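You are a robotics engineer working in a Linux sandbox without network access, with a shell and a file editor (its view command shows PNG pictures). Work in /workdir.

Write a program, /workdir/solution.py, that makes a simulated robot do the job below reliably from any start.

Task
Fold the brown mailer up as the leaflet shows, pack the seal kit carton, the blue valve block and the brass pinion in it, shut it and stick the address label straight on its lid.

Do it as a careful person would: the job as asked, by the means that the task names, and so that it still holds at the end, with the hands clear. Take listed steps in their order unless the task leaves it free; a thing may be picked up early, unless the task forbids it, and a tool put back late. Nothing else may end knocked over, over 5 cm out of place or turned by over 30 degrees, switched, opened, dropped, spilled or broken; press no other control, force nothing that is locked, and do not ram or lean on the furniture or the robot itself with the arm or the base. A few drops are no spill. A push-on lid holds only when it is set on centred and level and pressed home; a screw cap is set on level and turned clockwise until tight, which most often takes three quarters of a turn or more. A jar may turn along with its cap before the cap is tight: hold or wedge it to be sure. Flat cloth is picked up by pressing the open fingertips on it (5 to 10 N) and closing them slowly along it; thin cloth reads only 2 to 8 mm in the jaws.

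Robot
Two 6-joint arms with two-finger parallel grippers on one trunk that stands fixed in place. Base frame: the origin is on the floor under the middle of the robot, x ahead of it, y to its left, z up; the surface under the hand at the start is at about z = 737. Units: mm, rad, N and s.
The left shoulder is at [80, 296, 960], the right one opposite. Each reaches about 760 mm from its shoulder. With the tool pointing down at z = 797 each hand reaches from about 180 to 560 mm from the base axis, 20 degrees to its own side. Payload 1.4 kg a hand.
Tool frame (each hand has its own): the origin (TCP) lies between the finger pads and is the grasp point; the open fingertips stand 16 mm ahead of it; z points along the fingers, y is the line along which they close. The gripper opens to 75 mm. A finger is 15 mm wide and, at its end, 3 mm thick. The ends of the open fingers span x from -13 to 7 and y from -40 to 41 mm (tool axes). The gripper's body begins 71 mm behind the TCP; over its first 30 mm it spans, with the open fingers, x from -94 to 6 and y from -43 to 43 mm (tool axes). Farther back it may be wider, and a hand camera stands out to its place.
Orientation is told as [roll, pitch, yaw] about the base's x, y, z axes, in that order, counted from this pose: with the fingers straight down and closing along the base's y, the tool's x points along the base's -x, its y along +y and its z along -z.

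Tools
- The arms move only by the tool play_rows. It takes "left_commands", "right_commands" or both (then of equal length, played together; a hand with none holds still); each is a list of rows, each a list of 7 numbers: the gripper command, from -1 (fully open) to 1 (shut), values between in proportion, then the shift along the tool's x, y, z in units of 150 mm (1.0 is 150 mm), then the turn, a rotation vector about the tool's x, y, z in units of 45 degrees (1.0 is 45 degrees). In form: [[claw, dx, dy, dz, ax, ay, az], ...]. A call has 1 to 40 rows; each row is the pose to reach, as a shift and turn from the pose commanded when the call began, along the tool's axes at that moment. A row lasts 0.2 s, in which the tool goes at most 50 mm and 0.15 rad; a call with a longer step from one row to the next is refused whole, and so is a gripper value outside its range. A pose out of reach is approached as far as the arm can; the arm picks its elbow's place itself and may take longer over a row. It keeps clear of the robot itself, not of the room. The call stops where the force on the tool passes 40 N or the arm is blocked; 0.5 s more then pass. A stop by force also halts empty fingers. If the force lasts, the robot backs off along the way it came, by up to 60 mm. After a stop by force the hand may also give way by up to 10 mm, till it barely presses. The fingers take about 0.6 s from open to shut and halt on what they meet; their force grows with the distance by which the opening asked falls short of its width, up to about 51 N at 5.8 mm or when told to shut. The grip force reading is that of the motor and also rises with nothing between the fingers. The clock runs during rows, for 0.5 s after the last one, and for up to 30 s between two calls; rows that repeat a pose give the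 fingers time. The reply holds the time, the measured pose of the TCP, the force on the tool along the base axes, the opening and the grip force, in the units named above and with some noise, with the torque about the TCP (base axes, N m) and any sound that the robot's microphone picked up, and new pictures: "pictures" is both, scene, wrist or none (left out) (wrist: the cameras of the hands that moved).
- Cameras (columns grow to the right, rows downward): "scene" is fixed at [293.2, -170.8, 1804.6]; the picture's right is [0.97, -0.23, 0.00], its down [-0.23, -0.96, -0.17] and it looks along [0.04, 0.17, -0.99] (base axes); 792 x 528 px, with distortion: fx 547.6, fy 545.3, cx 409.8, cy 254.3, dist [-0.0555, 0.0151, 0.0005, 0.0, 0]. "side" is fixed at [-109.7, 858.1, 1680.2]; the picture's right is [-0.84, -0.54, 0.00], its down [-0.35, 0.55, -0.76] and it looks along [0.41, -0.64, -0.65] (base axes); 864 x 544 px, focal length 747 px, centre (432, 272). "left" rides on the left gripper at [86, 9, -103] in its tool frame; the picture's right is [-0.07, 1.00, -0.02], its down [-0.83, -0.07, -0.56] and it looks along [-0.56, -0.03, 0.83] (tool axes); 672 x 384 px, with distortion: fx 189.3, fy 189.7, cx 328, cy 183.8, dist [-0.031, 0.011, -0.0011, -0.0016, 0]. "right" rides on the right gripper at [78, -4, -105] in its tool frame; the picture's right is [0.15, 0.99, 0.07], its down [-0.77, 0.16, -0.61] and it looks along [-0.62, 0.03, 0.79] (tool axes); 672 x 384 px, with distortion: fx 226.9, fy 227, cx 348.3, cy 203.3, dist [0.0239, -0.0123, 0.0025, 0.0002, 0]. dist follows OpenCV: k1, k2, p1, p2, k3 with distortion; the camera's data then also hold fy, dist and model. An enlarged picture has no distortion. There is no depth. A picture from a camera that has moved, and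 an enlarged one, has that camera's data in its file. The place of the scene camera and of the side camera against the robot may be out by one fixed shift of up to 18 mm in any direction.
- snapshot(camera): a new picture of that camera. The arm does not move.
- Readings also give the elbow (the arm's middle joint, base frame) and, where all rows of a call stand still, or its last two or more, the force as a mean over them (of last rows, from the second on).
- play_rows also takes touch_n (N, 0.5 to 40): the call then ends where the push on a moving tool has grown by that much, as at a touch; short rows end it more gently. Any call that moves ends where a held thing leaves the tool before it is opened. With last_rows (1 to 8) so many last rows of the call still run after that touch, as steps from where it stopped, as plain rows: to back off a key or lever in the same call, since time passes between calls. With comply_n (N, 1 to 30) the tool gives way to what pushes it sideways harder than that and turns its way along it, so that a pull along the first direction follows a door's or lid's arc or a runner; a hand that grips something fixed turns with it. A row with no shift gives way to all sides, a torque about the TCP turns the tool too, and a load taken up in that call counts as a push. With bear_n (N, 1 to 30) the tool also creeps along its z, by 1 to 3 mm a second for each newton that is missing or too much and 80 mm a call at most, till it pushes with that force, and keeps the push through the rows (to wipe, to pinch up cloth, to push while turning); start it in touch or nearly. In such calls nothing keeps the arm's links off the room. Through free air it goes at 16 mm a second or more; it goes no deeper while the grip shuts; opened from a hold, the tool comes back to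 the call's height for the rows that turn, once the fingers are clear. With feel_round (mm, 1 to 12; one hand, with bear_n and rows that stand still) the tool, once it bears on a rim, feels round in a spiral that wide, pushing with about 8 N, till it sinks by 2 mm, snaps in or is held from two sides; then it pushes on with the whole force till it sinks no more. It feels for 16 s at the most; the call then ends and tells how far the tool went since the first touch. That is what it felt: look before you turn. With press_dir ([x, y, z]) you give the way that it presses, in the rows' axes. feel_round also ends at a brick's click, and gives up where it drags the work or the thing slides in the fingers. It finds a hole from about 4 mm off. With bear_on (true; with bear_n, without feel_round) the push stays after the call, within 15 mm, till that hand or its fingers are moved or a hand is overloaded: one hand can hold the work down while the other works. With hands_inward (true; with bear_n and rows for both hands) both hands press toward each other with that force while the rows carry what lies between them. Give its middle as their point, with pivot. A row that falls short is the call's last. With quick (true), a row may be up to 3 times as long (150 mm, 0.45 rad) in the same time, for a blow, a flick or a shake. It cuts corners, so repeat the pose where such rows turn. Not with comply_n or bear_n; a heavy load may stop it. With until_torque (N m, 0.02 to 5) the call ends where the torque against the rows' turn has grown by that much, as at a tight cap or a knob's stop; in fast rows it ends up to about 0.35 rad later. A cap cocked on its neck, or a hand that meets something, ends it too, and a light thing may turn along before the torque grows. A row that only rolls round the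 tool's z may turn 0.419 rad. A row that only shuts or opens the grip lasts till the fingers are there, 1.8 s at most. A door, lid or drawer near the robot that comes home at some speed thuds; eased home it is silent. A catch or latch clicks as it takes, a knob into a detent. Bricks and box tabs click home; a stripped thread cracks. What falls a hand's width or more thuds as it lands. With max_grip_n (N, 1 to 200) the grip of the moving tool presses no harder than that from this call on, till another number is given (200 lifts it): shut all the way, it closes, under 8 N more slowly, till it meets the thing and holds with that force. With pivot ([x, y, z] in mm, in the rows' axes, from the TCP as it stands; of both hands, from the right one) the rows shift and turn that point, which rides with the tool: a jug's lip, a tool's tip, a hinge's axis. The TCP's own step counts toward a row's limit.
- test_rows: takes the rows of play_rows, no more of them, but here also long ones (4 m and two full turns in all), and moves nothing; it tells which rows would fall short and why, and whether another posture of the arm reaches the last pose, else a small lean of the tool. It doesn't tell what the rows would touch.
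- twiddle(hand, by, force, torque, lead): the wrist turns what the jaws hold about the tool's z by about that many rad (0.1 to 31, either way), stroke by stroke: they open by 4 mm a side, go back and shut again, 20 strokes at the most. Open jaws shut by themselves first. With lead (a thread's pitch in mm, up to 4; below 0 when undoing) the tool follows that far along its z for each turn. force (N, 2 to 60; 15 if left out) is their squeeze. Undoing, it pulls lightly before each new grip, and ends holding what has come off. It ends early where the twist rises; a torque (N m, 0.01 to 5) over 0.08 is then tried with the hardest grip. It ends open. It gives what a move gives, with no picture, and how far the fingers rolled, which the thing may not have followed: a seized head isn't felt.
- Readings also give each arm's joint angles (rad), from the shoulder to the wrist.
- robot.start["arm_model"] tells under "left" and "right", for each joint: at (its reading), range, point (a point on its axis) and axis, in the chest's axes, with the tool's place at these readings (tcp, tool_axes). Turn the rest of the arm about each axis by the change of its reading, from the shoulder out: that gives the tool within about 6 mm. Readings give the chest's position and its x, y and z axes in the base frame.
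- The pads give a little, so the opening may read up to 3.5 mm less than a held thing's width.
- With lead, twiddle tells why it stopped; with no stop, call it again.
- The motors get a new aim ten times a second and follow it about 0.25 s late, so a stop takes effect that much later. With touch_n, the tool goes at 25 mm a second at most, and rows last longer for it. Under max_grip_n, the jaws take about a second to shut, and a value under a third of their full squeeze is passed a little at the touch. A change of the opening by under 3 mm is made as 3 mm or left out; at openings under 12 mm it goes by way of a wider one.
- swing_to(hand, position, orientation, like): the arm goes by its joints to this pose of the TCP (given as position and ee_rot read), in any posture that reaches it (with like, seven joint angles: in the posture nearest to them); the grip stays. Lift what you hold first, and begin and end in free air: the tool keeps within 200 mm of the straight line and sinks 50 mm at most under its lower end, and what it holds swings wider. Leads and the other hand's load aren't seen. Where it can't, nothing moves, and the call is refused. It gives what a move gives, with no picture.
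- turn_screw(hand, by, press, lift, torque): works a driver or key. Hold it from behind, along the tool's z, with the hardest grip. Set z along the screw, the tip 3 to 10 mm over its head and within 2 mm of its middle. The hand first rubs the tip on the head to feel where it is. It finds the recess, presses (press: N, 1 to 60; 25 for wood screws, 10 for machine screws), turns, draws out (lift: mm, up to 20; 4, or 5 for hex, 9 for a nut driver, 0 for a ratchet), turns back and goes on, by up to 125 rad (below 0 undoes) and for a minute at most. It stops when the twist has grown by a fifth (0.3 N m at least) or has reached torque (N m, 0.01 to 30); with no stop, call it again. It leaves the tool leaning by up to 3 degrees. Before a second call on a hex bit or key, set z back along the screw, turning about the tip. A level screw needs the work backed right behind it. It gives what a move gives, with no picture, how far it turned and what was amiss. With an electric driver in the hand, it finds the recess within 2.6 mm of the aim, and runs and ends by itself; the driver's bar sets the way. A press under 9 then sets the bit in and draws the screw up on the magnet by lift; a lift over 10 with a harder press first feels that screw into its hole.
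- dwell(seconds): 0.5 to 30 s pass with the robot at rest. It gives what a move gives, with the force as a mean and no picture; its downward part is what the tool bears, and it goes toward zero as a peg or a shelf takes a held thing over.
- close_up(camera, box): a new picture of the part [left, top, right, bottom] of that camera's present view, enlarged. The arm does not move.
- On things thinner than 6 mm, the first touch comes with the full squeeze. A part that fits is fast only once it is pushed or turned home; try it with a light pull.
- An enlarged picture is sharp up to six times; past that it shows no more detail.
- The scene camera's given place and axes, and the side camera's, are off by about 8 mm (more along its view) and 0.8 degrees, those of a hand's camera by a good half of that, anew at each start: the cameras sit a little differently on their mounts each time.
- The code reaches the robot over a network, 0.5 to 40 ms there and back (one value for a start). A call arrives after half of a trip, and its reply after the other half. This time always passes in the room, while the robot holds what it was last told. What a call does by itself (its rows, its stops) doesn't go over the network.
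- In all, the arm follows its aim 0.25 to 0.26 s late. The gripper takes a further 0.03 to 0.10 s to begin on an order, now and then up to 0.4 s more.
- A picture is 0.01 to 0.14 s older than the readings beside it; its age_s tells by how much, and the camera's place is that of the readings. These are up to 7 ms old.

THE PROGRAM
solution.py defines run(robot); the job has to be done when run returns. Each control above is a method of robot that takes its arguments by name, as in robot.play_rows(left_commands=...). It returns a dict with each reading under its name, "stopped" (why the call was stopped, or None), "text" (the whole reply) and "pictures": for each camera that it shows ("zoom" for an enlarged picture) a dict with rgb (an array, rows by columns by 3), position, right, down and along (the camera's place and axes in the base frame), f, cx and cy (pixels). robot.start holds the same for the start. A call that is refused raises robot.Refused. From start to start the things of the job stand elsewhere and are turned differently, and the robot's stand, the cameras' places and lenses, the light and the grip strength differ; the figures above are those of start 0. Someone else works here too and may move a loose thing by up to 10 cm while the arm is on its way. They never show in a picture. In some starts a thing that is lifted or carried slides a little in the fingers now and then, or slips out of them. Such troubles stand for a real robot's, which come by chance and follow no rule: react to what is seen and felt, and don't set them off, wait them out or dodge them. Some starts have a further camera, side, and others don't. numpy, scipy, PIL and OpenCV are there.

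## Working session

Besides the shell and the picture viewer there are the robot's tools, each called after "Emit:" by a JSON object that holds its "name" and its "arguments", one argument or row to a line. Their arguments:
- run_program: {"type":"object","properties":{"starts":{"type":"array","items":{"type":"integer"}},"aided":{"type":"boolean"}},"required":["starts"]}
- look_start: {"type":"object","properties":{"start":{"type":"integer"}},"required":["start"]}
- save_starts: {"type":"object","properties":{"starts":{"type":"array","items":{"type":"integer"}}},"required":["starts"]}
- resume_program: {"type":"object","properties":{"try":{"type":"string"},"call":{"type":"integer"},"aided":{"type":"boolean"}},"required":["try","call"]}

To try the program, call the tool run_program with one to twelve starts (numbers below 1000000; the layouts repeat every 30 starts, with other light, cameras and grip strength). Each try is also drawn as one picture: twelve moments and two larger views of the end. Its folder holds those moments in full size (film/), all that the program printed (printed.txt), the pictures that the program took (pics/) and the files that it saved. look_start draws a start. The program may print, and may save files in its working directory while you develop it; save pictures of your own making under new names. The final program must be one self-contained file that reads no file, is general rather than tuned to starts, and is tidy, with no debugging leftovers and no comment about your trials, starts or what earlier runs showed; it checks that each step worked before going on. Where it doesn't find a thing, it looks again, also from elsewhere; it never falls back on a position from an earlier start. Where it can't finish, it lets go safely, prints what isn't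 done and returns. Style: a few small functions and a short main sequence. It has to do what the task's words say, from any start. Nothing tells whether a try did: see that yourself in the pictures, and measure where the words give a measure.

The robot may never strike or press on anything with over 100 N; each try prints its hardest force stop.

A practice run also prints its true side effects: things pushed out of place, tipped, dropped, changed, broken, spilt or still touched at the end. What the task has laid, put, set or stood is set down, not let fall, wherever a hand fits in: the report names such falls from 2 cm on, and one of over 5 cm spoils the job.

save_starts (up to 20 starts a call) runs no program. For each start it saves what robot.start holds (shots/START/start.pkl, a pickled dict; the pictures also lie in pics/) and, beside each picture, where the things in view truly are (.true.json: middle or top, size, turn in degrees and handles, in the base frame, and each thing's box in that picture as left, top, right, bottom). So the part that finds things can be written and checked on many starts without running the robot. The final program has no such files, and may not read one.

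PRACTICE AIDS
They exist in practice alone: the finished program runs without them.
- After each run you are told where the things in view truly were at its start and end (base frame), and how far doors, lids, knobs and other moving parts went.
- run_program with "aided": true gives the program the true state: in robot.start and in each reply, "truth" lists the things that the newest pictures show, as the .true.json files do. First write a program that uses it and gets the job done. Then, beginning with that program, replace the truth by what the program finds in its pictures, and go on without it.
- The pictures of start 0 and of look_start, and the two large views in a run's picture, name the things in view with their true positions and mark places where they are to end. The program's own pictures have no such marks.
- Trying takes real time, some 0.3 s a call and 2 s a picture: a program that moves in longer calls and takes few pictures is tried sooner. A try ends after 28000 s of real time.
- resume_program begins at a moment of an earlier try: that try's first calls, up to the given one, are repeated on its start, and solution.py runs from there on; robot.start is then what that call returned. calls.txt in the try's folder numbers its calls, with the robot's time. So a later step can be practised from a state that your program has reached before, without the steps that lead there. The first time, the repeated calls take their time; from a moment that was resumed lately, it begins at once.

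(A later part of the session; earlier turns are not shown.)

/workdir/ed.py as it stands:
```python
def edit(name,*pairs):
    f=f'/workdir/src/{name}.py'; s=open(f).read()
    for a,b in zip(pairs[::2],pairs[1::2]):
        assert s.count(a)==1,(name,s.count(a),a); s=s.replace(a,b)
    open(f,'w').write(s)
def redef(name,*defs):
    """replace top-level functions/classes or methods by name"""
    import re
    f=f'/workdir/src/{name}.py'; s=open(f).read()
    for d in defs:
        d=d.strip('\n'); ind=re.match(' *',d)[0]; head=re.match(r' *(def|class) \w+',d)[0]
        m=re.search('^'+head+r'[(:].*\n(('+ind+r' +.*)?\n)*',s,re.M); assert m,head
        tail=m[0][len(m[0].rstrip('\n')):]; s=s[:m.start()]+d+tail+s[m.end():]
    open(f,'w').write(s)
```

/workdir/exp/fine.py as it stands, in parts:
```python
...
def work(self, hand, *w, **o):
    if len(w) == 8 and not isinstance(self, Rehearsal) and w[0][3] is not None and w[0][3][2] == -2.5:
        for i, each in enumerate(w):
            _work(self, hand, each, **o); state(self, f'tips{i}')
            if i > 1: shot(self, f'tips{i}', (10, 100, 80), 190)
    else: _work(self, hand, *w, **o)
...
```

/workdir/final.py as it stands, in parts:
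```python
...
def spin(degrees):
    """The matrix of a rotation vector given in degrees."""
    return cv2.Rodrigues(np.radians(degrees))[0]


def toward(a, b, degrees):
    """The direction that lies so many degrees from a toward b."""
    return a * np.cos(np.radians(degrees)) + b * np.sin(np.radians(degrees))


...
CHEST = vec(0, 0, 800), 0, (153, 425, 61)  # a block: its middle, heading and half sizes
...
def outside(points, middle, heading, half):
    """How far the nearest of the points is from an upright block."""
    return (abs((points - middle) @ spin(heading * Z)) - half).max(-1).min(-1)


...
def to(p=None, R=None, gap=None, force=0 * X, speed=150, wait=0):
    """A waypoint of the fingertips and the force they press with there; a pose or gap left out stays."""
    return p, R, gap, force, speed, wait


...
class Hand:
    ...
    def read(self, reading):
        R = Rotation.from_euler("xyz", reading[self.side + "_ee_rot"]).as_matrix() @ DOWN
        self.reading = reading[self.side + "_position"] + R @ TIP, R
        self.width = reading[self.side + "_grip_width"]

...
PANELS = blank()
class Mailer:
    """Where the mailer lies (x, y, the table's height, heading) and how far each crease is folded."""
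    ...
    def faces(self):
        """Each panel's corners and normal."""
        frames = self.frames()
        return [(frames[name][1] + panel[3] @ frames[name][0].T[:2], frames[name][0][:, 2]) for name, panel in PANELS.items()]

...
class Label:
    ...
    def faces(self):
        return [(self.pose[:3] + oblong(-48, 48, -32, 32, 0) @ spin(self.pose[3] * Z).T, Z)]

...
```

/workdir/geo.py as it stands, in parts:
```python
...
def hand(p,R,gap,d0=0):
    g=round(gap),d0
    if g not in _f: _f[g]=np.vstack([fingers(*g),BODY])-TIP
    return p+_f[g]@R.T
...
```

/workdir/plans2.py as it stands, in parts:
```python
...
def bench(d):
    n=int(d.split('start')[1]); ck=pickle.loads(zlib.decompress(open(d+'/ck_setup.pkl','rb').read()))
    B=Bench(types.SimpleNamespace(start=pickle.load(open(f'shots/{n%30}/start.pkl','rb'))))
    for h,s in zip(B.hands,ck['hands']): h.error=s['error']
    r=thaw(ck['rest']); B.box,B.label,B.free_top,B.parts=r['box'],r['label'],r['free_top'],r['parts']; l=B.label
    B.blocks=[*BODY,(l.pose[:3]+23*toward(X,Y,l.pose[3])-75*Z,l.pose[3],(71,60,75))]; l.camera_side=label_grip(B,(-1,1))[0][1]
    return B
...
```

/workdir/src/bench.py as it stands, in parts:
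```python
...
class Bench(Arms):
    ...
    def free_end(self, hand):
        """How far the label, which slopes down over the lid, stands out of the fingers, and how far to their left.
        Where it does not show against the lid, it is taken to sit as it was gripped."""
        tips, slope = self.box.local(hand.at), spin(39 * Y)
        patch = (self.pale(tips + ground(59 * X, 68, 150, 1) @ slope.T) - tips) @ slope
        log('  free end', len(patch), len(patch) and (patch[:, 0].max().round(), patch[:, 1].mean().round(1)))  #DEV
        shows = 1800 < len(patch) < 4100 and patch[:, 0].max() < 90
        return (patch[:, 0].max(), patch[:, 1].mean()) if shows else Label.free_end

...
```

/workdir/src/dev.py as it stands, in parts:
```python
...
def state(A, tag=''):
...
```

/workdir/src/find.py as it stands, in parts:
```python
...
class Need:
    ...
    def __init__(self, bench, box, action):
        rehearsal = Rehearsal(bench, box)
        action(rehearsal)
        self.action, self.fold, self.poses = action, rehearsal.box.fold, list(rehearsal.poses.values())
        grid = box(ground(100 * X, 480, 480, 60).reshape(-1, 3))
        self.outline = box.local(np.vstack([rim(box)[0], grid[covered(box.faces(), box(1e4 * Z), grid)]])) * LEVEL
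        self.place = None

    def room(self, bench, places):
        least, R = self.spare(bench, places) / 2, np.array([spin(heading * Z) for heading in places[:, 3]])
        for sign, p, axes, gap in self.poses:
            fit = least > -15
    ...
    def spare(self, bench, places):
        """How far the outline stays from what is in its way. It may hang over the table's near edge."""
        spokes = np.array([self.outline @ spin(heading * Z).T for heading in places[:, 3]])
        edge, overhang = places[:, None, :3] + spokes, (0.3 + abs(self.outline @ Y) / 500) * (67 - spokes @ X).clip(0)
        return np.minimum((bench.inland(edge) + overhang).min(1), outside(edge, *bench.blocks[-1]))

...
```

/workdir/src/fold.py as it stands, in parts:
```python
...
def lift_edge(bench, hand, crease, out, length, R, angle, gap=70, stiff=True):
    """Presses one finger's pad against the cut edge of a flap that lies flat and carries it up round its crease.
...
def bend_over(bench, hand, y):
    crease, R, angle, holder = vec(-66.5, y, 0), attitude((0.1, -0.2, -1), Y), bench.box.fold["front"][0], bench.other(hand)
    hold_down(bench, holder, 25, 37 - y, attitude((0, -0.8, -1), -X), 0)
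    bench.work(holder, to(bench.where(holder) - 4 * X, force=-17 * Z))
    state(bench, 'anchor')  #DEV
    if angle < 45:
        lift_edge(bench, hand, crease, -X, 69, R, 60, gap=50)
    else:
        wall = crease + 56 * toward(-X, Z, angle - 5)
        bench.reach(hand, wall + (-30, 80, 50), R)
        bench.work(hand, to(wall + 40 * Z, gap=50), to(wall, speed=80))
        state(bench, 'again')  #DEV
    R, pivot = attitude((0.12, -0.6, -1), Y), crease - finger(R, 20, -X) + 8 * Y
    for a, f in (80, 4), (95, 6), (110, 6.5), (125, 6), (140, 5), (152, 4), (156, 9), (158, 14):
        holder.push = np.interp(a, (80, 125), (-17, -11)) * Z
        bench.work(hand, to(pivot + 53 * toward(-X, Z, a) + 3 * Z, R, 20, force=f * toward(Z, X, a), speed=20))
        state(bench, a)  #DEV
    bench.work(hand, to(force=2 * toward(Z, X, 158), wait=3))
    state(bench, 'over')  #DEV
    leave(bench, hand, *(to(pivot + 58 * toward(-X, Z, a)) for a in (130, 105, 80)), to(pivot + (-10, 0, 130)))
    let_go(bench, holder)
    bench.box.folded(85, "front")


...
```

```bash
cd /workdir; ./lg 107_start255 bend earL 170 | head -22; ./lg 107_start226 bend earL 170 | head -24; ./lg 107_start218 label end 170; cat src/label.py
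```

```text
#### 107_start255
== bend call 146
 loc k8 0.88 [362. 101. -13.] err [0.1 0.1 -0. ] F=5
[hold] 230 r=(24,40,-2 e 1,3,5 w0 F0.3,-0.4,-17.4 N16)
[anchor] 231 r=(23,40,-2 e -3,-1,-0 w0 F0.2,0.0,-17.2 N16)
NOTE 8 8 stopped in row 8 (left hand): the force on the tool passed its limit at 40 N (the readings are from after the stop); the commanded pose is now the mea
RETRY Failed('stopped in row 8 (left hand): the force on the tool passed its limit at 40 N (the readings are from after the stop); the c carry_out:1690 bend_front:1122 be
[exc] 236 l=(-117,79,3 e 0,0,0 w50 F0.0,0.0,0.0 N1) r=(26,46,6 e 0,0,0 w0 F0.0,0.0,0.0 N1)

 loc k9 0.97 [361. 98. -12.] err [0.6 0.2 0.3] F=5
[hold] 254 l=(-446,355,219 e -1,0,0 w64 F0.1,-0.2,0.1 N3) r=(24,38,-2 e 1,5,5 w0 F0.2,-0.1,-17.7 N18) box=364,96,742,-12,0
[anchor] 254 r=(22,38,-3 e -2,0,0 w0 F0.1,0.1,-17.2 N15)
[edge] 261 l=(-111,83,4 e -0,-3,-1 w50 F7.3,-0.5,-4.2 N12) r=(19,38,-4 e 1,0,1 w0 F-4.2,-0.4,-16.9 N17)
[lift] 263 l=(-79,82,58 e 3,-2,4 w50 F4.3,-0.1,-0.1 N10) FW=57
[80] 264 l=(-63,82,61 e -3,6,-5 w20 F4.1,0.3,-1.7 N7) r=(21,38,-3 e -1,0,1 w0 F-2.3,-0.2,-17.0 N17) FW=83
[95] 266 l=(-43,83,61 e -8,5,-4 w20 F4.8,1.4,-0.4 N7) FW=103
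[110] 267 l=(-33,83,58 e -5,5,-5 w20 F6.1,0.9,-3.7 N10) r=(21,40,0 e -1,-2,-3 w0 F-3.7,0.4,-13.7 N13) FW=114 LOW=-2
[125] 268 l=(-19,84,50 e -7,4,-2 w20 F3.8,1.4,-2.5 N6) box=366,96,742,-13,0 FW=130 LFE=0 LOW=0
[140] 270 l=(-14,84,44 e -2,4,-6 w20 F4.1,-0.3,-7.5 N11) FW=137 LFE=-3 RFE=-4
[152] 271 l=(-10,83,40 e 0,5,-11 w20 F4.7,-1.8,-11.8 N10) r=(23,40,-0 e -3,-1,-2 w0 F-1.2,0,-11.5 N11) FW=142 LFE=-16 RFE=-15
[156] 271 l=(-7,84,36 e -1,4,-10 w20 F6.5,-1.9,-15.9 N16) FW=146 LFE=-25 RFE=-24
[158] 272 l=(-6,85,33 e -2,3,-9 w20 F8.0,-1.6,-19.4 N19) FW=150 LFE=-36 RFE=-36
#### 107_start226
== bend call 159
 loc k10 0.94 [342. 220. 21.] err [0.2 -0. 0. ] F=12
 route (341,204,22) (340,188,23) (339,171,25) (337,155,26) (336,138,27) (335,122,29) (334,106,30) (333,89,31) (332,73,32) (331,56,34) (330,40,35)
[drag] 280 l=(-118,-62,4 e -8,-8,-1 w0 F-3.2,-3.8,-9.1 N9) r=(-42,-332,2 e 1,-4,1 w0 F-0.9,-3.5,-6.8 N10) box=333,61,749,31,0
[drag] 282 l=(-130,-73,4 e -4,-1,-1 w0 F-2.3,-3.0,-9.0 N7) r=(-44,-338,2 e 7,-0,1 w0 F0,-2.7,-8.3 N9) box=331,55,749,32,0
 loc k11 0.92 [328. 55. 32.] err [0.4 0.5 0.5] F=12
 route (329,47,34) (330,40,35)
[drag] 305 l=(65,86,3 e -4,-2,-0 w0 F-2.7,-2.6,-8.8 N7) r=(-61,-130,1 e -0,3,2 w0 F-0.1,-2.6,-6.9 N6) box=332,42,749,35,0
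[drag] 306 l=(63,84,3 e -10,-4,-0 w0 F-3.5,-3.5,-9.9 N11) r=(-61,-130,1 e -1,9,2 w0 F0.1,-1.6,-7.7 N8) box=332,40,749,35,0
 loc k12 0.91 [329. 41. 35.] err [0.5 1.6 0.3] F=12
[hold] 325 l=(26,-40,0 e -1,-3,3 w0 F-0.1,-0.1,-17.7 N16) r=(-603,-290,212 e 1,2,1 w14 F0.1,0.1,0.6 N2)
[anchor] 326 l=(25,-39,-1 e -3,-1,1 w0 F-0.1,-1.3,-17.5 N16)
[edge] 333 l=(23,-39,-1 e -0,-1,1 w0 F-4.5,-0.6,-17.0 N19) r=(-112,-83,5 e 2,3,-1 w51 F7.8,0.5,-4.6 N3)
[lift] 335 r=(-94,-83,48 e 18,3,14 w50 F4.8,0.0,3.4 N9) FW=44
[edge] 338 r=(-112,-83,4 e 2,3,-0 w51 F7.1,0.3,-5.1 N8) FW=8
[lift] 340 r=(-94,-82,47 e 18,2,15 w50 F4.5,-0.3,4.2 N9) FW=44
[edge] 344 r=(-112,-82,4 e 1,2,-1 w51 F6.7,0.4,-2.2 N9) FW=9
[lift] 345 r=(-93,-82,49 e 17,2,13 w50 F5.2,0.2,2.2 N12) FW=44
[80] 346 l=(26,-38,-1 e -3,-2,1 w0 F-3.2,-1.3,-17.8 N16) r=(-104,-82,50 e 38,-6,6 w21 F8.1,-0.3,0.2 N16) box=334,41,749,36,0
[95] 348 l=(28,-39,-1 e -5,-2,1 w0 F-4.8,-1.5,-16.0 N17) r=(-98,-84,50 e 46,-4,7 w21 F11.1,0,-2.0 N15) box=337,43,749,37,0
[110] 349 l=(28,-40,1 e -5,-0,-1 w0 F-4.9,-1.6,-14.4 N14) r=(-97,-84,49 e 59,-4,5 w21 F12.9,0.6,-6.1 N19)
[125] 350 l=(33,-40,2 e -11,-0,-2 w0 F-4.7,-3.2,-14.0 N15) r=(-91,-89,41 e 64,1,6 w21 F12.0,1.4,-7.2 N16) box=344,49,749,40,0 FW=39
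[140] 352 r=(-96,-89,34 e 80,1,5 w21 F11.7,1.8,-9.2 N18) FW=32
#### 107_start218
== label call 454
 loc k49 0.82 [429. 1. 11.] err [-0.9 0.3 0.4]
 route (426,1,7) (423,0,4) (420,0,0)
[drag] 746 l=(8,84,72 e -1,-1,3 w0 F2.7,-0.8,-6.8 N11) r=(-27,-87,73 e -3,4,2 w0 F-3.7,1.0,-8.0 N10) box=412,4,741,2,0 carton=-13,-44,10,-8,0 block=3,52,10,-187,0 pinion=
[drag] 748 l=(8,84,72 e -1,-3,3 w0 F2.6,-1.0,-6.9 N7) r=(-28,-87,72 e -9,13,3 w0 F-4.5,2.3,-7.9 N12)
 loc k50 0.81 [419. 0. 2.] err [-1.7 1. -0.2]
 label 0.76 n1 [639. -52.] -14 err [-3.2 2.8] 3
 label 1.00 n0 [638. -53.] -18 err [-4. 1.2] -1
 feeder 1.4800961
grip ((35, -1), np.float64(3.6720372568459254))
[start] 772 l=(-400,555,217 e -1,-2,1 w14 F0.1,-0.1,0.4 N2) r=(183,-47,75 e 1,-0,-3 w24 F0.7,-0.1,-0.8 N5)
[peeled] 782 r=(191,-50,164 e -1,1,5 w0 F-1.2,0.1,0.9 N12) label=215,-61,142,-109,44
 feeder 0.59052104
 loc k51 0.75 [420. 0. 2.] err [-1.2 1. -0.2]
[over] 785 r=(-10,-19,142 e 1,-2,-3 w0 F2.3,0,-0.6 N2) label=1,-17,132,-88,39
 free end 3199 (np.float64(72.0), np.float64(-14.8))
[47] 787 r=(-4,-7,124 e 1,2,0 w0 F0.8,0.2,0.3 N3) label=7,-7,114,-88,39
[30] 788 r=(-14,-5,111 e -2,-0,-3 w0 F-0.1,0.0,0.2 N1) label=-1,-6,102,-89,35
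[15] 790 r=(-21,-5,93 e -1,-1,-3 w0 F0.9,0.1,-0.1 N1) label=-4,-5,94,-89,21
[4] 791 r=(-23,-5,79 e -1,-1,-2 w0 F0.6,0.1,0.0 N2) label=-4,-5,86,-89,11
[press] 795 l=(26,-18,78 e -1,-1,-3 w0 F0.4,-0.5,-7.1 N7)
[open] 797 r=(-20,-6,79 e 1,0,4 w16 F-1.2,-0.1,0.7 N2) label=-6,-6,82,-88,3
[out] 798 r=(-33,-6,81 e -2,-0,2 w16 F-1.9,-0.2,1.3 N2) label=-6,-6,80,-88,2
[out] 799 r=(-48,-5,82 e -1,-1,1 w16 F-1.2,0,1.0 N3) label=-7,-6,76,-88,2
[out] 801 r=(-63,-6,82 e -2,-0,1 w16 F-2.5,-0.3,1.0 N7) label=-7,-6,74,-88,2
 loc k52 0.38 [420. -0. 2.] err [-0.4 0.6 -0. ]
 loc k53 0.80 [419. -0. 2.] err [-1.3 0.7 0. ]
 stray 0
== rub call 503
 loc k54 0.80 [418. -0. 2.] err [-1.5 0.8 0. ]
 loc k55 0.40 [419. -0. 2.] err [-0.6 0.6 -0. ]
 loc k56 0.82 [419. 0. 2.] err [-1.4 0.9 0.1]
 stray 0
== end call 516


# ---------------------------------------------------------------- the label

OFF_MIDDLE = 19  # how far to the right of the lid's middle the leaflet shows the label


def peeling(label, pitch, side):
    """The near finger bends the overhanging end of the label up against the far one; then the hand peels it off."""
    way = toward(X, Y, label.pose[3])
    R, wide = attitude(toward(way, -Z, pitch), side * np.cross(Z, way)), min(20 / np.cos(np.radians(pitch)), 75)

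    def lifting(angle, reach, gap, wait=0):
        return to(label.pose[:3] - 14 * way + reach * toward(-way, Z, angle) - 10 * R[:, 2] / R[2, 2] + finger(R, gap, way), R, gap, speed=15, wait=wait)

    start, shut = lifting(0, 45, wide), lifting(40, 34, 0, 1)
    off = shut[0] + 78 * (way + toward(-way, Z, pitch))
    return [to(start[0] - 20 * R[:, 2] + 65 * Z, R, wide), to(start[0] - 20 * R[:, 2], speed=70, wait=0.4), start,
            lifting(0, 32, wide), lifting(18, 31, wide), lifting(36, 31, wide, 0.4), shut,
            to(off, speed=22), to(off - 25 * R[:, 2] + 25 * Z, speed=30)]


def label_grip(bench, sides):
    """The pitch of the hand that takes the label and the side that its camera is on; and the room that they leave it."""
    grips = [(pitch, side) for side in sides for pitch in (45, 50, 55, 40, 60, 65, 35, 70)]
    return bench.easiest(bench.right, grips, lambda grip: peeling(bench.label, *grip), 7, BODY)


def nudge_feeder(bench):
    """Eases the feeder off and round by a corner, so that a hand fits in between the label and the robot."""
    hand, axes, side = bench.right, spin(bench.label.pose[3] * Z), -np.copysign(1, bench.label.pose[3])
    face, way = bench.label.pose[:3] + axes @ (-27, 50 * side, -28), axes[:, 0]
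    bench.go(hand, to(gap=0))
    bench.travel(hand, face - 10 * way + 60 * Z, axes @ attitude((0.15, 0, -1), -side * Y))
    bench.go(hand, to(face - 10 * way, speed=50), to(face + 15 * way, speed=30))
    while (hand.at - face) @ way < 18 and hand.push @ way < 22:
        bench.go(hand, to(force=max(hand.push @ way + 1, 6) * way))
        state(bench, 'nudge')  #DEV
    bench.go(hand, to(face - 3 * way), to(face - 3 * way + 60 * Z))
    find_label(bench)


def on_feeder(view, label):
    """The label is lighter than the table, and the bare feeder darker."""
    face = ground(10 * X, 60, 50, 3) @ spin(label.pose[3] * Z).T + label.pose[:3]
    table = table_colour(view, ground(label.pose[:3] - 75 * Z, 400, 400, 10))
    log('  feeder', np.nanmedian(sample(view.light, view.pixels(face))) / table.mean())  #DEV
    return np.nanmedian(sample(view.light, view.pixels(face))) > 0.85 * table.mean()


def peel_label(bench):
    find_label(bench)
    hand, label = bench.right, bench.label
    bench.expect(on_feeder(bench.overview(), label), "there is no label on the feeder")
    path = peeling(label, *label_grip(bench, [label.camera_side])[0])
    log('grip', label_grip(bench, [label.camera_side]))  #DEV
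    bench.travel(hand, *path[0][:2])
    bench.go(hand, *path[:3])
    short = bench.settle(hand)
    state(bench, 'start')  #DEV
    bench.go(hand, *((p + short, *rest) for p, *rest in path[3:]))
    state(bench, 'peeled')  #DEV
    bench.expect(not on_feeder(bench.view(hand), label), "the label has stayed on the feeder")


def stick_label(bench):
    hand, presser, far = bench.right, bench.left, vec(46, OFF_MIDDLE, 75)
    R = attitude(toward(X, -Z, 30), Y * bench.label.camera_side * hand.sign)
    bench.reach(hand, far + (-60, 0, 90), R)
    bench.work(hand, to(far + 81 * toward(-X, Z, 47) + 8 * Z, speed=50))
    short = bench.settle(hand) @ bench.box.R * (1, hand.sign, 1)
    state(bench, 'over')  #DEV
    length, aside = bench.free_end(hand)
    for a, slack in (47, 0), (30, 0), (15, -1), (4, -2):
        bench.work(hand, to(far + short - hand.sign * aside * Y + (length + slack) * toward(-X, Z, a), speed=30))
        state(bench, a)  #DEV
    R = attitude((0, -0.6, -1), Y)
    bench.reach(presser, vec(25, 45, 170), R)
    bench.work(presser, to((25, -OFF_MIDDLE, 100), gap=0), *landing(vec(25, -OFF_MIDDLE, 75), 6))
    state(bench, 'press')  #DEV
    bench.go(hand, to(hand.p + finger(hand.R, 16, Z), gap=16, wait=0.6))
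    state(bench, 'open')  #DEV
    for _ in range(3):
        bench.go(hand, to(hand.p - 15 * bench.box.R[:, 0], speed=20))
        state(bench, 'out')  #DEV
    bench.go(hand, to(hand.p + 40 * Z))
    bench.park(hand)
    let_go(bench, presser)


def rub_label(bench):
    hand = bench.left
    bench.reach(hand, vec(43, -10, 128), attitude((0, -0.6, -1), Y))
    for x in 43, 27, 11, -5, -21, -37:
        bench.work(hand, to(gap=0), *landing(vec(x, -OFF_MIDDLE, 74), 6), to(force=-6 * Z), to((x, -OFF_MIDDLE, 84)))
    leave(bench, hand, to((0, 50, 130)))


def check_label(bench):
    """Measures the pale patch on the lid."""
    bench.park()
    bench.locate()
    middle, size, turn = cv2.minAreaRect(bench.pale(ground(75 * Z, 124, 170, 1))[:, :2].astype("f"))
    log('  pale', np.round(middle, 1), np.round(size), round((turn + 45) % 90 - 45, 1))  #DEV
    bench.expect(np.allclose(sorted(size), (64, 96), atol=10), "the whole label is not to be seen on the lid")
    bench.expect(abs((turn + 45) % 90 - 45) < 6 and np.hypot(middle[0], middle[1] + OFF_MIDDLE) < 15, "the label is askew or out of place")
```

```bash
cd /workdir; for f in runs/{098,102,107}_*/log.txt; do grep -B1 'free end' $f | tr '\n' ' ' | sed -E 's/.*r=\(([-0-9,]+) .*label=([-0-9,]+) +free end ([0-9]+) .*float64\(([-0-9.]+)\).*float64\(([-0-9.]+)\).*/\1 | \2 | \3 \4 \5/'; echo " ${f:5:12}"; done; grep -n free_end src/*.py; ls runs/107_start218/pics | tail -n 22
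```

```text
-9,1,142 | 16,-0,122,-90,39 | 3684 82.0 -1.0 098_start217
-8,-1,142 | 5,2,130,-89,38 | 4199 92.0 -2.1 098_start218
-9,0,143 | 15,-3,124,-90,38 | 3532 79.0 -3.8 098_start222
-10,-1,141 | 11,0,124,-90,39 | 3322 76.0 2.8 098_start223
-9,0,142 | 12,-4,124,-89,38 | 3269 76.0 -4.5 098_start224
-9,-0,141 | 14,-4,122,-90,39 | 3548 79.0 -2.0 098_start225
-10,-0,142 | 12,2,124,-90,39 | 3481 78.0 3.0 098_start226
-9,-1,142 | 14,-1,122,-90,39 | 3524 79.0 -1.1 098_start227
-9,-1,142 | 14,-4,122,-90,39 | 3603 80.0 -3.9 098_start228
-8,-1,142 | 11,-4,124,-90,39 | 3371 78.0 -2.5 098_start229
-9,0,143 | 11,-2,128,-91,38 | 3429 78.0 -1.1 098_start230
-9,-0,142 | 16,-2,122,-91,39 | 6586 92.0 11.6 098_start780
-10,-18,141 | 13,-19,122,-89,39 | 3585 80.0 -0.1 102_start234
-9,-20,142 | 13,-22,122,-90,39 | 3746 82.0 -2.1 102_start240
-9,-19,143 | 15,-22,122,-91,39 | 3651 81.0 -3.8 102_start241
-9,-20,141 | 12,-27,122,-91,39 | 3377 77.0 -6.0 102_start242
-8,-19,142 | 16,-20,122,-89,39 | 3728 82.0 -3.6 102_start243
-9,-19,142 | 16,-18,124,-90,38 | 3607 81.0 -0.5 102_start244
-10,-18,140 | 12,-17,122,-90,39 | 3457 78.0 0.2 102_start245
 102_start249
-9,-18,141 | 14,-17,122,-90,39 | 3531 79.0 -1.2 102_start250
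-9,-19,144 | 16,-19,124,-90,39 | 3568 80.0 0.5 102_start251
-9,-19,143 | 15,-21,124,-89,38 | 3671 82.0 -1.6 102_start268
-9,-19,140 | 16,-18,122,-90,39 | 3804 83.0 0.1 102_start269
-10,-19,142 | 1,-17,132,-88,39 | 3199 72.0 -14.8 107_start218
-9,-18,142 | 13,-19,122,-90,39 | 3594 80.0 0.9 107_start226
-9,-19,142 | 13,-25,122,-89,39 | 3475 79.0 -5.6 107_start229
-9,-19,142 | 14,-25,124,-90,38 | 3538 79.0 -5.9 107_start242
-9,-18,143 | 11,-18,124,-90,39 | 3266 75.0 0.2 107_start249
-10,-19,141 | 14,-21,120,-90,39 | 3616 80.0 -3.0 107_start252
-9,-18,142 | 16,-17,122,-90,39 | 3794 83.0 2.8 107_start253
-9,-18,141 | 13,-19,122,-89,39 | 3348 77.0 -1.6 107_start254
-9,-19,142 | 12,-26,122,-89,39 | 3441 78.0 -6.4 107_start255
-10,-20,140 | 13,-18,120,-89,39 | 3593 80.0 3.0 107_start257
-9,-21,142 | 17,-22,122,-90,39 | 3740 82.0 -1.0 107_start258
-9,-19,141 | 12,-22,124,-88,38 | 3372 77.0 -2.3 107_start260
src/bench.py:64:    def free_end(self, hand):
src/bench.py:71:        return (patch[:, 0].max(), patch[:, 1].mean()) if shows else Label.free_end
src/bench.py:185:    def free_end(self, hand):
src/bench.py:186:        return Label.free_end
src/label.py:73:    length, aside = bench.free_end(hand)
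src/model.py:90:    thickness, free_end = 0, (78, 0)
542_scene.json
542_scene.png
543_zoom.json
543_zoom.png
544_zoom.json
544_zoom.png
553_zoom.json
553_zoom.png
555_scene.json
555_scene.png
556_zoom.json
556_zoom.png
557_scene.json
557_scene.png
558_zoom.json
558_zoom.png
559_zoom.json
559_zoom.png
560_zoom.json
560_zoom.png
561_zoom.json
561_zoom.png
```

```bash
cd /workdir; python3 - <<'E'
exec(open('/workdir/ed.py').read())
edit('bench','and patch[:, 0].max() < 90\n','and patch[:, 0].max() < 90 and abs(patch[:, 1].mean()) < 9\n')
edit('fold','''        lift_edge(bench, hand, crease, -X, 69, R, 60, gap=50)
''','''        lift_edge(bench, hand, crease, -X, 69, R, 60, gap=50)
        bench.work(hand, to(force=hand.push + 3.5 * toward(Z, X, 48)))
        state(bench, 'more')  #DEV
''')
E
./mk from=107_start226:bend stop=earL
```

```text
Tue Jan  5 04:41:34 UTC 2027
resume 107_start226 call 159
```

Emit:
{"name": "resume_program", "arguments": {
  "try": "107_start226",
  "call": 159,
  "aided": true
}}

```text
start 226: the program ran to its end; ended at 357 s after 58 calls; force stops 0; side effects: none; picture: runs/108_start226/film.png
truly, at the start (base frame, mm): brown mailer middle [252.0, 132.0, 749.0], turned -73.0 degrees; seal kit carton middle [213.0, 532.0, 755.0], turned -9.0 degrees; brown mailer inside top [256.0, 133.0, 750.0], turned -73.0 degrees; blue valve block middle [458.0, 412.0, 756.0], turned 28.0 degrees; brass pinion middle [454.0, 484.0, 756.0], turned 26.0 degrees; address label middle [348.0, -360.0, 822.0], turned -63.0 degrees; brown mailer right outer wall middle [294.0, -7.0, 749.0], turned to -0.0 degrees (shut 90.0, open 0.0); brown mailer right wall top middle [305.0, -45.0, 749.0], turned to 0.0 degrees (shut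 90.0, open 0.0); brown mailer right front ear middle [193.0, -27.0, 749.0], turned to -0.0 degrees (shut 90.0, open 0.0); brown mailer right inner wall middle [316.0, -83.0, 749.0], turned to 0.0 degrees (shut 90.0, open 0.0); brown mailer right back ear middle [388.0, 32.0, 749.0], turned to 0.0 degrees (shut 90.0, open 0.0); brown mailer front wall middle [153.0, 102.0, 749.0], turned to 0.0 degrees (shut 90.0, open 0.0); brown mailer back wall middle [351.0, 162.0, 749.0], turned to -0.0 degrees (shut 90.0, open 0.0); brown mailer left wall top middle [198.0, 309.0, 749.0], turned to 0.0 degrees (shut 90.0, open 0.0); brown mailer left inner wall middle [187.0, 347.0, 749.0], turned to 0.0 degrees (shut 90.0, open 0.0); brown mailer left outer wall middle [210.0, 271.0, 749.0], turned to 0.0 degrees (shut 90.0, open 0.0)
truly, at the end (base frame, mm): brown mailer middle [340.0, 44.0, 749.0], turned -52.0 degrees; seal kit carton middle [213.0, 532.0, 755.0], turned -9.0 degrees; brown mailer inside top [343.0, 46.0, 751.0], turned -52.0 degrees; blue valve block middle [381.0, 545.0, 756.0], turned 37.0 degrees; brass pinion middle [470.0, 533.0, 756.0], turned 50.0 degrees; address label middle [348.0, -360.0, 822.0], turned -63.0 degrees; brown mailer right front ear middle [366.0, -107.0, 784.0], turned to -3.3 degrees (shut 90.0, open 0.0); brown mailer left front ear middle [197.0, 104.0, 783.0], turned to -9.3 degrees (shut 90.0, open 0.0); brown mailer left inner wall middle [202.0, 221.0, 750.0], turned to -0.0 degrees (shut 90.0, open 0.0); brown mailer right inner wall middle [477.0, -133.0, 750.0], turned to 0.1 degrees (shut 90.0, open 0.0); brown mailer left wall top middle [226.0, 190.0, 749.0], turned to 0.1 degrees (shut 90.0, open 0.0); brown mailer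 right wall top middle [453.0, -102.0, 749.0], turned to 1.2 degrees (shut 90.0, open 0.0); brown mailer left outer wall middle [251.0, 158.0, 749.0], turned to 0.3 degrees (shut 90.0, open 0.0); brown mailer right outer wall middle [429.0, -71.0, 749.0], turned to -0.0 degrees (shut 90.0, open 0.0); label feeder middle [379.0, -344.0, 785.0], turned -63.0 degrees; brown mailer left back ear middle [337.0, 213.0, 749.0], turned to 0.6 degrees (shut 90.0, open 0.0)
truly, parts that move: brown mailer right outer wall turns from 90 (shut) to 0 (open) degrees: -0 at the start, -2.3 to -0 on the way, -0 at the end; brown mailer right wall top turns from 90 (shut) to 0 (open) degrees: 0 at the start, 0 to 1.8 on the way, 1.2 at the end; brown mailer right front ear turns from 90 (shut) to 0 (open) degrees: -0 at the start, -24.7 to 43.8 on the way, -3.3 at the end; brown mailer right inner wall turns from 90 (shut) to 0 (open) degrees: 0 at the start, 0 to 0.1 on the way, 0.1 at the end; brown mailer right back ear turns from 90 (shut) to 0 (open) degrees: 0 at the start, 0 to 0.1 on the way, 0.1 at the end; brown mailer front wall turns from 90 (shut) to 0 (open) degrees: 0 at the start, 0 to 146 on the way, 83.3 at the end; brown mailer back wall turns from 90 (shut) to 0 (open) degrees: -0 at the start, -0 to -0 on the way, 0 at the end; brown mailer left wall top turns from 90 (shut) to 0 (open) degrees: 0 at the start, 0 to 0.1 on the way, 0.1 at the end
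```

```bash
cd /workdir; ./lg 108_start226 bend earL 170 | tail -n +10; ./lg 107_start226 bend earL 170 | tail -n 22
```

```text
[drag] 306 l=(57,86,3 e -10,-1,-0 w0 F-3.7,-2.4,-9.2 N9) r=(-59,-133,1 e 0,10,2 w0 F0.4,-1.5,-7.9 N7)
 loc k3 0.92 [329. 40. 35.] err [0.6 0.9 0.2] F=13
[hold] 325 l=(27,-41,0 e -2,-2,3 w0 F0.0,0.4,-16.9 N17) r=(-603,-290,212 e 2,2,1 w14 F0.2,0.2,0.9 N2) box=333,38,749,35,0
[anchor] 325 l=(25,-39,-1 e -2,-2,1 w0 F-0.4,-1.4,-17.9 N16)
[edge] 332 l=(23,-39,-1 e 0,-2,1 w0 F-4.5,-1.1,-17.6 N16) r=(-112,-84,4 e 2,4,-1 w51 F7.6,0.7,-4.0 N14)
[lift] 334 r=(-94,-83,48 e 17,3,14 w50 F5.0,0.3,3.0 N10) FW=44
[more] 335 r=(-92,-86,51 e 16,6,11 w51 F7.4,-2.4,3.2 N15)
[80] 336 l=(26,-39,-1 e -3,-2,1 w0 F-3.2,-1.5,-17.9 N18) r=(-102,-87,53 e 36,-1,3 w21 F8.7,1.3,-2.4 N11) box=335,40,749,36,0
[95] 338 l=(28,-41,0 e -5,-1,-0 w0 F-4.7,-1.7,-16.1 N18) r=(-98,-87,53 e 46,-1,4 w22 F11.7,1.0,-4.2 N15) box=337,41,749,37,0
[110] 339 r=(-33,-88,58 e -5,-0,-4 w21 F5.8,0.5,-2.9 N13) box=339,43,749,38,0 FW=102
[125] 340 l=(30,-42,3 e -7,0,-3 w0 F-4.5,-3.1,-14.0 N14) r=(-22,-87,55 e -4,-1,-8 w21 F5.9,0.9,-6.7 N14) FW=116 ROW=-2 RWT=2
[140] 342 r=(-8,-87,43 e -8,-1,-5 w21 F3.1,0.1,-5.0 N6) FW=134 RFE=0 ROW=0
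[152] 343 l=(31,-41,1 e -8,-0,-1 w0 F-2.5,-2.2,-13.0 N14) r=(-7,-87,41 e -3,-1,-12 w21 F3.7,1.5,-8.9 N10) FW=137 LFE=-4 RFE=-4
[156] 344 r=(-4,-87,37 e -4,-1,-12 w21 F5.5,1.4,-13.0 N13) FW=141 LFE=-12 RFE=-13
[158] 344 r=(-1,-88,33 e -6,0,-9 w21 F6.9,1.1,-16.3 N15) FW=146 LFE=-24 RFE=-25
[over] 348 r=(-2,-86,36 e -5,-2,-12 w20 F2.5,1.1,-7.0 N9)
 loc k4 0.85 [337. 44. 38.] err [0.5 0.8 0.1] F=84
 loc k5 0.84 [337. 44. 38.] err [0.5 0.9 0.1] F=84
 stray 50
== earL call 217
[drag] 415 l=(79,102,3 e -1,3,0 w0 F1.7,2.4,-7.5 N7) r=(-45,-112,1 e 9,1,2 w0 F3.9,-0.2,-7.4 N13) box=328,37,749,33,0 FW=18
[drag] 416 l=(80,105,2 e -5,2,1 w0 F1.3,2.3,-7.6 N9) r=(-34,-113,1 e 9,4,2 w0 F3.9,0.4,-7.8 N8) box=331,40,749,35,0
 loc k17 0.90 [329. 41. 35.] err [1.3 1.3 0. ] F=22
[hold] 435 l=(26,-39,-1 e -1,-4,4 w0 F-0.1,-0.1,-17.7 N16) r=(-601,-292,213 e 1,2,1 w14 F0.0,0.0,0.5 N1) box=333,38,749,35,0
[anchor] 436 l=(24,-39,-1 e -2,-0,0 w0 F-0.2,-0.8,-17.5 N13)
[edge] 443 r=(-111,-82,5 e 0,2,-1 w51 F7.6,0.8,-4.5 N16) FW=12
[lift] 445 r=(-93,-82,46 e 17,2,16 w50 F4.3,-0.1,4.7 N8) FW=44
[edge] 448 l=(22,-39,-1 e 0,-1,0 w0 F-4.5,-0.1,-17.0 N16) r=(-112,-81,4 e 2,1,-1 w51 F7.0,0.3,-5.4 N9) FW=8
[lift] 450 r=(-93,-81,49 e 17,1,13 w51 F5.2,-0.1,2.5 N15) FW=44
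[80] 451 l=(25,-38,-1 e -3,-1,0 w0 F-3.1,-1.2,-17.7 N16) r=(-104,-82,50 e 38,-6,6 w20 F8.5,-0.8,0 N15) box=335,40,749,36,0
[95] 452 l=(27,-38,-0 e -5,-1,-0 w0 F-4.8,-1.8,-16.5 N17) r=(-46,-84,64 e -6,-4,-7 w20 F6.2,0.1,-2.8 N7) box=338,42,749,37,0 FW=92
[110] 454 l=(28,-41,2 e -6,1,-2 w0 F-4.8,-1.9,-14.6 N17) r=(-31,-84,62 e -8,-4,-8 w20 F6.3,0.0,-4.6 N12) FW=107
[125] 455 r=(-15,-84,53 e -11,-4,-6 w20 F4.2,-0.6,-3.9 N6) FW=125 RFE=1
[140] 457 r=(-7,-84,46 e -8,-4,-8 w20 F3.1,0,-5.7 N7) FW=135 RFE=-1
[152] 458 r=(-5,-84,43 e -4,-4,-14 w20 F3.7,1.0,-9.2 N9) FW=138 LFE=-7 RFE=-7
[156] 458 r=(-2,-84,39 e -6,-4,-13 w20 F5.5,1.0,-13.1 N14) FW=143 LFE=-16 RFE=-17
[158] 459 r=(-0,-85,36 e -7,-3,-12 w20 F7.1,0.8,-16.9 N13) FW=147 LFE=-26 RFE=-27
[over] 463 r=(-1,-82,38 e -7,-6,-14 w20 F2.3,0.5,-7.1 N7)
 loc k18 0.83 [336. 43. 37.] err [0.4 1. 0.4] F=85
 loc k19 0.84 [336. 43. 37.] err [0.4 0.9 0.4] F=85
 stray 125
== earL call 287
```

```bash
cd /workdir; cat plans2.py; sed -n 1,85p src/model.py; for f in runs/{098,102,107}_*/log.txt; do echo "${f:5:12} $(grep '^plan' $f)"; done
```

```text
"""plans2.py [layouts]: plan again from the latest real survey of each layout (needs ./mk)"""
import sys,glob,types,os
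exec(open('solution.py').read().replace(os.environ.get('OLD','@@'),os.environ.get('NEW','')))
def log(*a): OUT.append(' '.join(map(str,a)))
def bench(d):
    n=int(d.split('start')[1]); ck=pickle.loads(zlib.decompress(open(d+'/ck_setup.pkl','rb').read()))
    B=Bench(types.SimpleNamespace(start=pickle.load(open(f'shots/{n%30}/start.pkl','rb'))))
    for h,s in zip(B.hands,ck['hands']): h.error=s['error']
    r=thaw(ck['rest']); B.box,B.label,B.free_top,B.parts=r['box'],r['label'],r['free_top'],r['parts']; l=B.label
    B.blocks=[*BODY,(l.pose[:3]+23*toward(X,Y,l.pose[3])-75*Z,l.pose[3],(71,60,75))]; l.camera_side=label_grip(B,(-1,1))[0][1]
    return B
def latest(n): return [d for d in sorted(glob.glob('runs/0[789]*')+glob.glob('runs/1*')) if int(d.split('start')[1])%30==n and os.path.exists(d+'/ck_setup.pkl')][-1]
def one(n):
    global OUT; OUT=[]; B=bench(latest(n)); make_plan(B); return f'{n} L{label_grip(B,(-1,1))[1]:.0f} '+OUT[-1][5:]
if __name__=='__main__':
    from multiprocessing import Pool
    for s in Pool(2).imap(one,list(map(int,sys.argv[1:])) or range(30)): print(s,flush=True)


# ---------------------------------------------------------------- the mailer

def blank():
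    """The panels of the flat blank: name -> (parent, the way it lies from its crease, crease, outline).
    x runs from the middle of the floor toward the lid, y to the left."""
    def across(*half):
        return np.array(half + tuple((x, -y) for x, y in half[::-1]))

    def along(*half):
        return np.array(half + tuple((-x, y) for x, y in half[::-1]))

    panels = {"floor": (None, X, 0, across((-66.5, 108.3), (66.5, 108.3))),
              "front": ("floor", -X, 66.5, across((-138.4, 105), (-66.5, 105))),
              "back": ("floor", X, 66.5, across((66.5, 105), (139.4, 105))),
              "lid": ("back", X, 139.4, across((139.4, 97), (268.5, 97))),
              "tuck": ("lid", X, 268.5, across((268.5, 92.3), (315.6, 92.3), (329.7, 85.8), (335.6, 72.5)))}
    ear = np.array([(69.5, 105), (69.5, 166.6), (120.8, 166.6), (134.3, 141.5), (136.7, 105)])
    wing = np.array([(141.5, 97), (146.6, 114.9), (157, 130.4), (175.8, 147), (196.7, 160.3), (239.6, 160.3), (262, 97)])
    for side, s in ("left", 1), ("right", -1):
        panels[side + " front ear"] = "front", s * Y, 105, ear * (-1, s)
        panels[side + " back ear"] = "back", s * Y, 105, ear * (1, s)
        panels[side + " wing"] = "lid", s * Y, 97, wing * (1, s)
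        panels[side + " outer"] = "floor", s * Y, 108.3, along((67.4, 108.3), (67.4, 181.3)) * (1, s)
        panels[side + " top"] = side + " outer", s * Y, 181.3, along((63.6, 181.3), (63.4, 188)) * (1, s)
        panels[side + " inner"] = side + " top", s * Y, 188, along((63.4, 188), (60.5, 258.4)) * (1, s)
    return panels


PANELS = blank()


class Mailer:
    """Where the mailer lies (x, y, the table's height, heading) and how far each crease is folded."""
    thickness = 2

    def __init__(self, *pose):
        self.pose = vec(*pose)
        self.fold = {name: np.zeros(1) for name in PANELS}

    @property
    def R(self):
        return spin(self.pose[3] * Z)

    def __call__(self, *p):
        """From the mailer's axes to the robot's."""
        return self.pose[:3] + np.squeeze(p) @ self.R.T

    def local(self, p):
        return (p - self.pose[:3]) @ self.R

    def placed(self, sign, p, R, gap=None, force=0 * X, *rest):
        """Takes a waypoint from the mailer's axes, with y counted toward the hand's own side, to the robot's."""
        mirror = vec(1, sign, 1)
        axes = self.R * mirror
        return (None if p is None else self(p * mirror), None if R is None else axes @ R * mirror, gap, axes @ force, *rest)

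    def folded(self, degrees, *names):
        for name in names:
            self.fold[name][:] = degrees

    def frames(self):
        """For each panel the axes and the origin that carry it from the flat blank to its place."""
        frames = {None: (self.R, self(0, 0, 1.5))}
        for name, (parent, out, crease, _) in PANELS.items():
            R, origin = frames[parent]
            turned = R @ spin(vec(out[1], -out[0], 0) * self.fold[name])
            frames[name] = turned, origin + (R - turned) @ out * crease
        return frames

    def faces(self):
        """Each panel's corners and normal."""
        frames = self.frames()
        return [(frames[name][1] + panel[3] @ frames[name][0].T[:2], frames[name][0][:, 2]) for name, panel in PANELS.items()]

    def pattern(self):
        faces = [(self.local(corners), CARD) for corners, _ in self.faces()]
        return np.median([corners[:, 2].max() for corners, _ in faces]), 8, faces

    @staticmethod
    def edges(brown, light):
        """How much each point along some outward lines of pixels looks like the card's edge."""
        card = brown[:, :-12] > np.nanpercentile(np.append(brown[:, 0], 0.4), 65) - 0.15
        return (brown[:, 4:-8] - brown[:, 8:-4]) * card * (light[:, 12:] > 0.45 * light[:, :-12])
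098_start217 plan (360,0,-20) 8b 8d (330,40,-5) 11 7 13 12 13c (430,-20,-5) 29 33 44 42 8 12 19
098_start218 plan (390,180,10) 16a 16a 16 16 (320,140,0) 6 8 (330,140,-5) 2b (420,0,0) 25 25 25 25 8 8 25
098_start222 plan (360,40,-15) 11b 7d 11 7 10 10 10c (420,0,-25) 8 (410,-20,-5) 28 28 28 9 13 26
098_start223 plan (390,60,-5) 9b 14a 14 14 9 13 11a (450,0,0) 26 30 34 34 9 (450,-20,10) 6 25
098_start224 plan (370,40,-10) 9b 8d 9 9 9 9 9b (400,40,-10) 7 (430,20,0) 39 39 41 9 (450,40,15) 6 35
098_start225 plan (360,20,25) 8a 8c (330,60,-5) 14 7 14 14 14c (450,20,0) 9 36 46 41 9 (440,20,15) 6 32
098_start226 plan (360,220,20) 6a 1a (310,140,0) 7 7 (310,140,-5) 10 10 9c (430,40,5) 9 37 37 39 8 (420,40,20) 7 15
098_start227 plan (360,0,-20) 10b 10d (350,0,0) 15 15 15 15 15b (420,20,5) 24 32 32 36 7 13 37
098_start228 plan (390,0,-5) 10b 18a 25 25 20 11 7a 11 30 34 38 4 11 38
098_start229 plan (380,220,15) 16a 13a 16 16 (300,140,-5) 7 7 4c (410,20,0) 27 36 36 36 8 (430,0,15) 7 27
098_start230 plan (390,-20,5) 10a 17a 25 25 14 19 14a 17 24 24 25 (430,0,0) 10 (440,0,15) 6 32
098_start780 plan (350,20,-25) 9b 8d (330,40,-5) 11 7 13 12 13c (420,-20,-5) 27 36 42 42 7 12 23
102_start234 plan (340,80,-20) 5b 3d (320,80,-5) 5 6 6 6 6c (400,80,15) 8 (410,20,0) 36 36 39 8 13 33
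102_start240 plan (390,80,-5) 10b 13a 13 14 9 11 9a 8 (430,20,0) 38 38 38 9 13 23
102_start241 plan (390,0,5) 9a 12a 12 13 11 13 13a 17 24 24 25 (430,0,0) 9 (440,0,15) 7 29
102_start242 plan (350,60,-25) 4b 4d (320,60,-5) 9 4 10 10 10c (430,20,0) 15 39 39 41 9 (450,0,10) 6 21
102_start243 plan (390,0,-5) 9b 19a 19 20 20 11 11a 12 29 33 36 (420,-20,-5) 8 12 19
102_start244 plan (390,0,5) 10a 19a 26 26 9 20 12a 19 26 25 27 4 13 27
102_start245 plan (400,0,-5) 15b 22a 30 30 16 (390,20,0) 17 13a 8 32 32 35 7 (420,20,15) 6 20
102_start249 plan (380,100,-10) 16b 14a 16 17 9 16 8a (440,0,-5) 26 37 41 39 6 (450,-20,10) 8 18
102_start250 plan (400,0,0) 6a 23a 36 36 12 13 9a 17 31 31 35 6 (410,0,15) 7 21
102_start251 plan (390,20,-5) 10b 17a 25 25 20 15 11a 12 29 34 37 (430,0,0) 9 12 23
102_start268 plan (370,80,-15) 11b 10d 11 11 11 11 11b (410,80,-5) 10 (440,20,0) 40 44 41 9 11 23
102_start269 plan (390,20,-5) 10b 15a 15 15 15 12 9a (420,0,0) 16 38 39 39 10 10 25
107_start218 plan (390,180,10) 16a 16a 16 16 (320,140,0) 6 8 (330,140,-5) 2b (420,0,0) 24 25 25 25 8 8 25
107_start226 plan (340,220,20) 7a (330,40,35) 7c (310,140,0) 7 7 (310,80,-5) 7 8 9c (430,40,5) 9 37 37 39 8 (450,20,15) 8 28
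107_start229 plan (370,180,10) 9a 9c 9 9 (300,140,-5) 10 10 4c (410,20,0) 27 36 36 36 8 (430,20,15) 8 27
107_start242 plan (340,40,-20) 7b (340,20,-35) 8d (320,60,-5) 9 4 10 10 10c (430,20,0) 14 39 39 41 9 (450,0,10) 6 21
107_start249 plan (380,100,-10) 16b 14a 16 17 10 16 8a (450,-20,-5) 29 27 31 31 9 (450,-20,10) 8 18
107_start252 plan (360,40,-15) 11b 7d 11 7 11 11 11c (420,0,-25) 8 (420,-20,-5) 30 30 30 9 13 18
107_start253 plan (390,60,-5) 10b 12a 12 12 10 11 11a (430,20,0) 30 39 39 38 8 (420,20,15) 7 22
107_start254 plan (360,40,-15) 11b 5d 11 7 12 12 12c (400,40,-10) 8 (430,20,0) 39 39 41 9 (450,0,10) 6 22
107_start255 plan (360,100,-15) 6b 6d (340,80,-5) 13 12 12 12 9c (450,20,0) 11 36 48 43 10 (430,20,15) 8 27
107_start257 plan (360,0,-20) 10b 10d (350,0,0) 12 12 12 12 12b (410,0,0) 13 36 36 40 6 13 29
107_start258 plan (390,0,-5) 10b 17a 25 25 21 11 8a 12 29 34 38 5 10 35
107_start260 plan (390,-20,5) 10a 18a 25 25 14 20 13b (410,0,0) 26 35 35 36 9 (420,0,15) 7 23
```

```bash
cd /workdir; python3 - <<'E'
exec(open('/workdir/ed.py').read())
edit('find','''        self.place = None

    def room(self, bench, places):
        least, R = self.spare(bench, places) / 2, np.array([spin(heading * Z) for heading in places[:, 3]])
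''','''        halfway = Mailer(0, 0, 0, 0)
        halfway.fold = {name: (box.fold[name] + self.fold[name]) / 2 for name in PANELS}
        self.raised = np.array([60 * Z] + [p for corners, _ in halfway.faces() for p in corners if p[2] > 45])
        self.place = None

    def room(self, bench, places):
        R = np.array([spin(heading * Z) for heading in places[:, 3]])
        least = np.minimum(self.spare(bench, places), outside(places[:, None, :3] + self.raised @ R.swapaxes(1, 2), *CHEST) + 8) / 2
''')
E
./mk; export OMP_NUM_THREADS=1; time python3 plans2.py 16 2 19 8 24 14 15 7 12 17 6
```

```text
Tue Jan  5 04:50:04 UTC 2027
16 L13 (340,220,20) 7a (330,40,35) 7c (310,140,0) 7 7 (310,80,-5) 7 8 9c (430,40,5) 9 37 37 39 8 (450,20,15) 8 28
2 L19 (340,40,-20) 7b (340,20,-35) 8d (320,60,-5) 9 4 10 10 10c (430,20,0) 14 39 39 41 9 (450,0,10) 6 21
19 L13 (370,180,10) 9a 9c 9 9 (300,140,-5) 10 10 4c (410,20,0) 27 36 36 36 8 (430,20,15) 8 27
8 L5 (390,180,10) 16a 16a 16 16 (320,140,0) 6 8 (330,140,-5) 2b (420,0,0) 24 25 25 25 8 8 25
24 L10 (340,80,-20) 5b 3d (320,80,-5) 5 6 6 6 6c (400,80,15) 8 (410,20,0) 36 36 39 8 13 33
14 L47 (360,40,-15) 11b 5d 11 7 12 12 12c (400,40,-10) 8 (430,20,0) 39 39 41 9 (450,0,10) 6 22
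15 L9 (360,100,-15) 6b 6d (340,80,-5) 13 12 12 12 9c (450,20,0) 11 36 48 43 10 (430,20,15) 8 27
7 L8 (350,20,-25) 9b 8d (330,40,-5) 11 7 13 12 13c (420,-20,-5) 27 36 42 42 7 12 19
12 L16 (360,40,-15) 11b 7d 11 7 11 11 11c (420,0,-25) 8 (420,-20,-5) 30 30 30 9 13 18
17 L14 (360,0,-20) 10b 10d (350,0,0) 12 12 12 12 12b (410,0,0) 13 36 36 40 6 13 29
6 L10 (360,80,-15) 9b 7d (340,60,-5) 14 10 14 14 14c (420,0,0) 16 34 37 39 9 13 21
real	5m30.034s
user	10m10.508s
sys	0m4.373s
```

```bash
cd /workdir; ls runs/108_start226/film runs/108_start226/pics | head -50; grep -n -i -E 'chest|body|plate' geo.py | head
```

```text
runs/108_start226/film:
00_0s.png
01_18s.png
02_37s.png
03_89s.png
04_113s.png
05_134s.png
06_159s.png
07_191s.png
08_226s.png
09_270s.png
10_318s.png
11_357s.png

runs/108_start226/pics:
186_zoom.json
186_zoom.png
187_zoom.json
187_zoom.png
207_zoom.json
207_zoom.png
225_zoom.json
225_zoom.png
249_zoom.json
249_zoom.png
250_zoom.json
250_zoom.png
19:BODY=np.vstack([boxpts([-96,-44,-91],[6,44,-66]),boxpts([-96,-16,-112],[-74,16,-90]),cyl(vec(-44,0,-90),vec(-44,0,-196),30),
24:    if g not in _f: _f[g]=np.vstack([fingers(*g),BODY])-TIP
32:def bodydist(a): return boxdist(a,[-100,-390,760],[143,390,853])
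```

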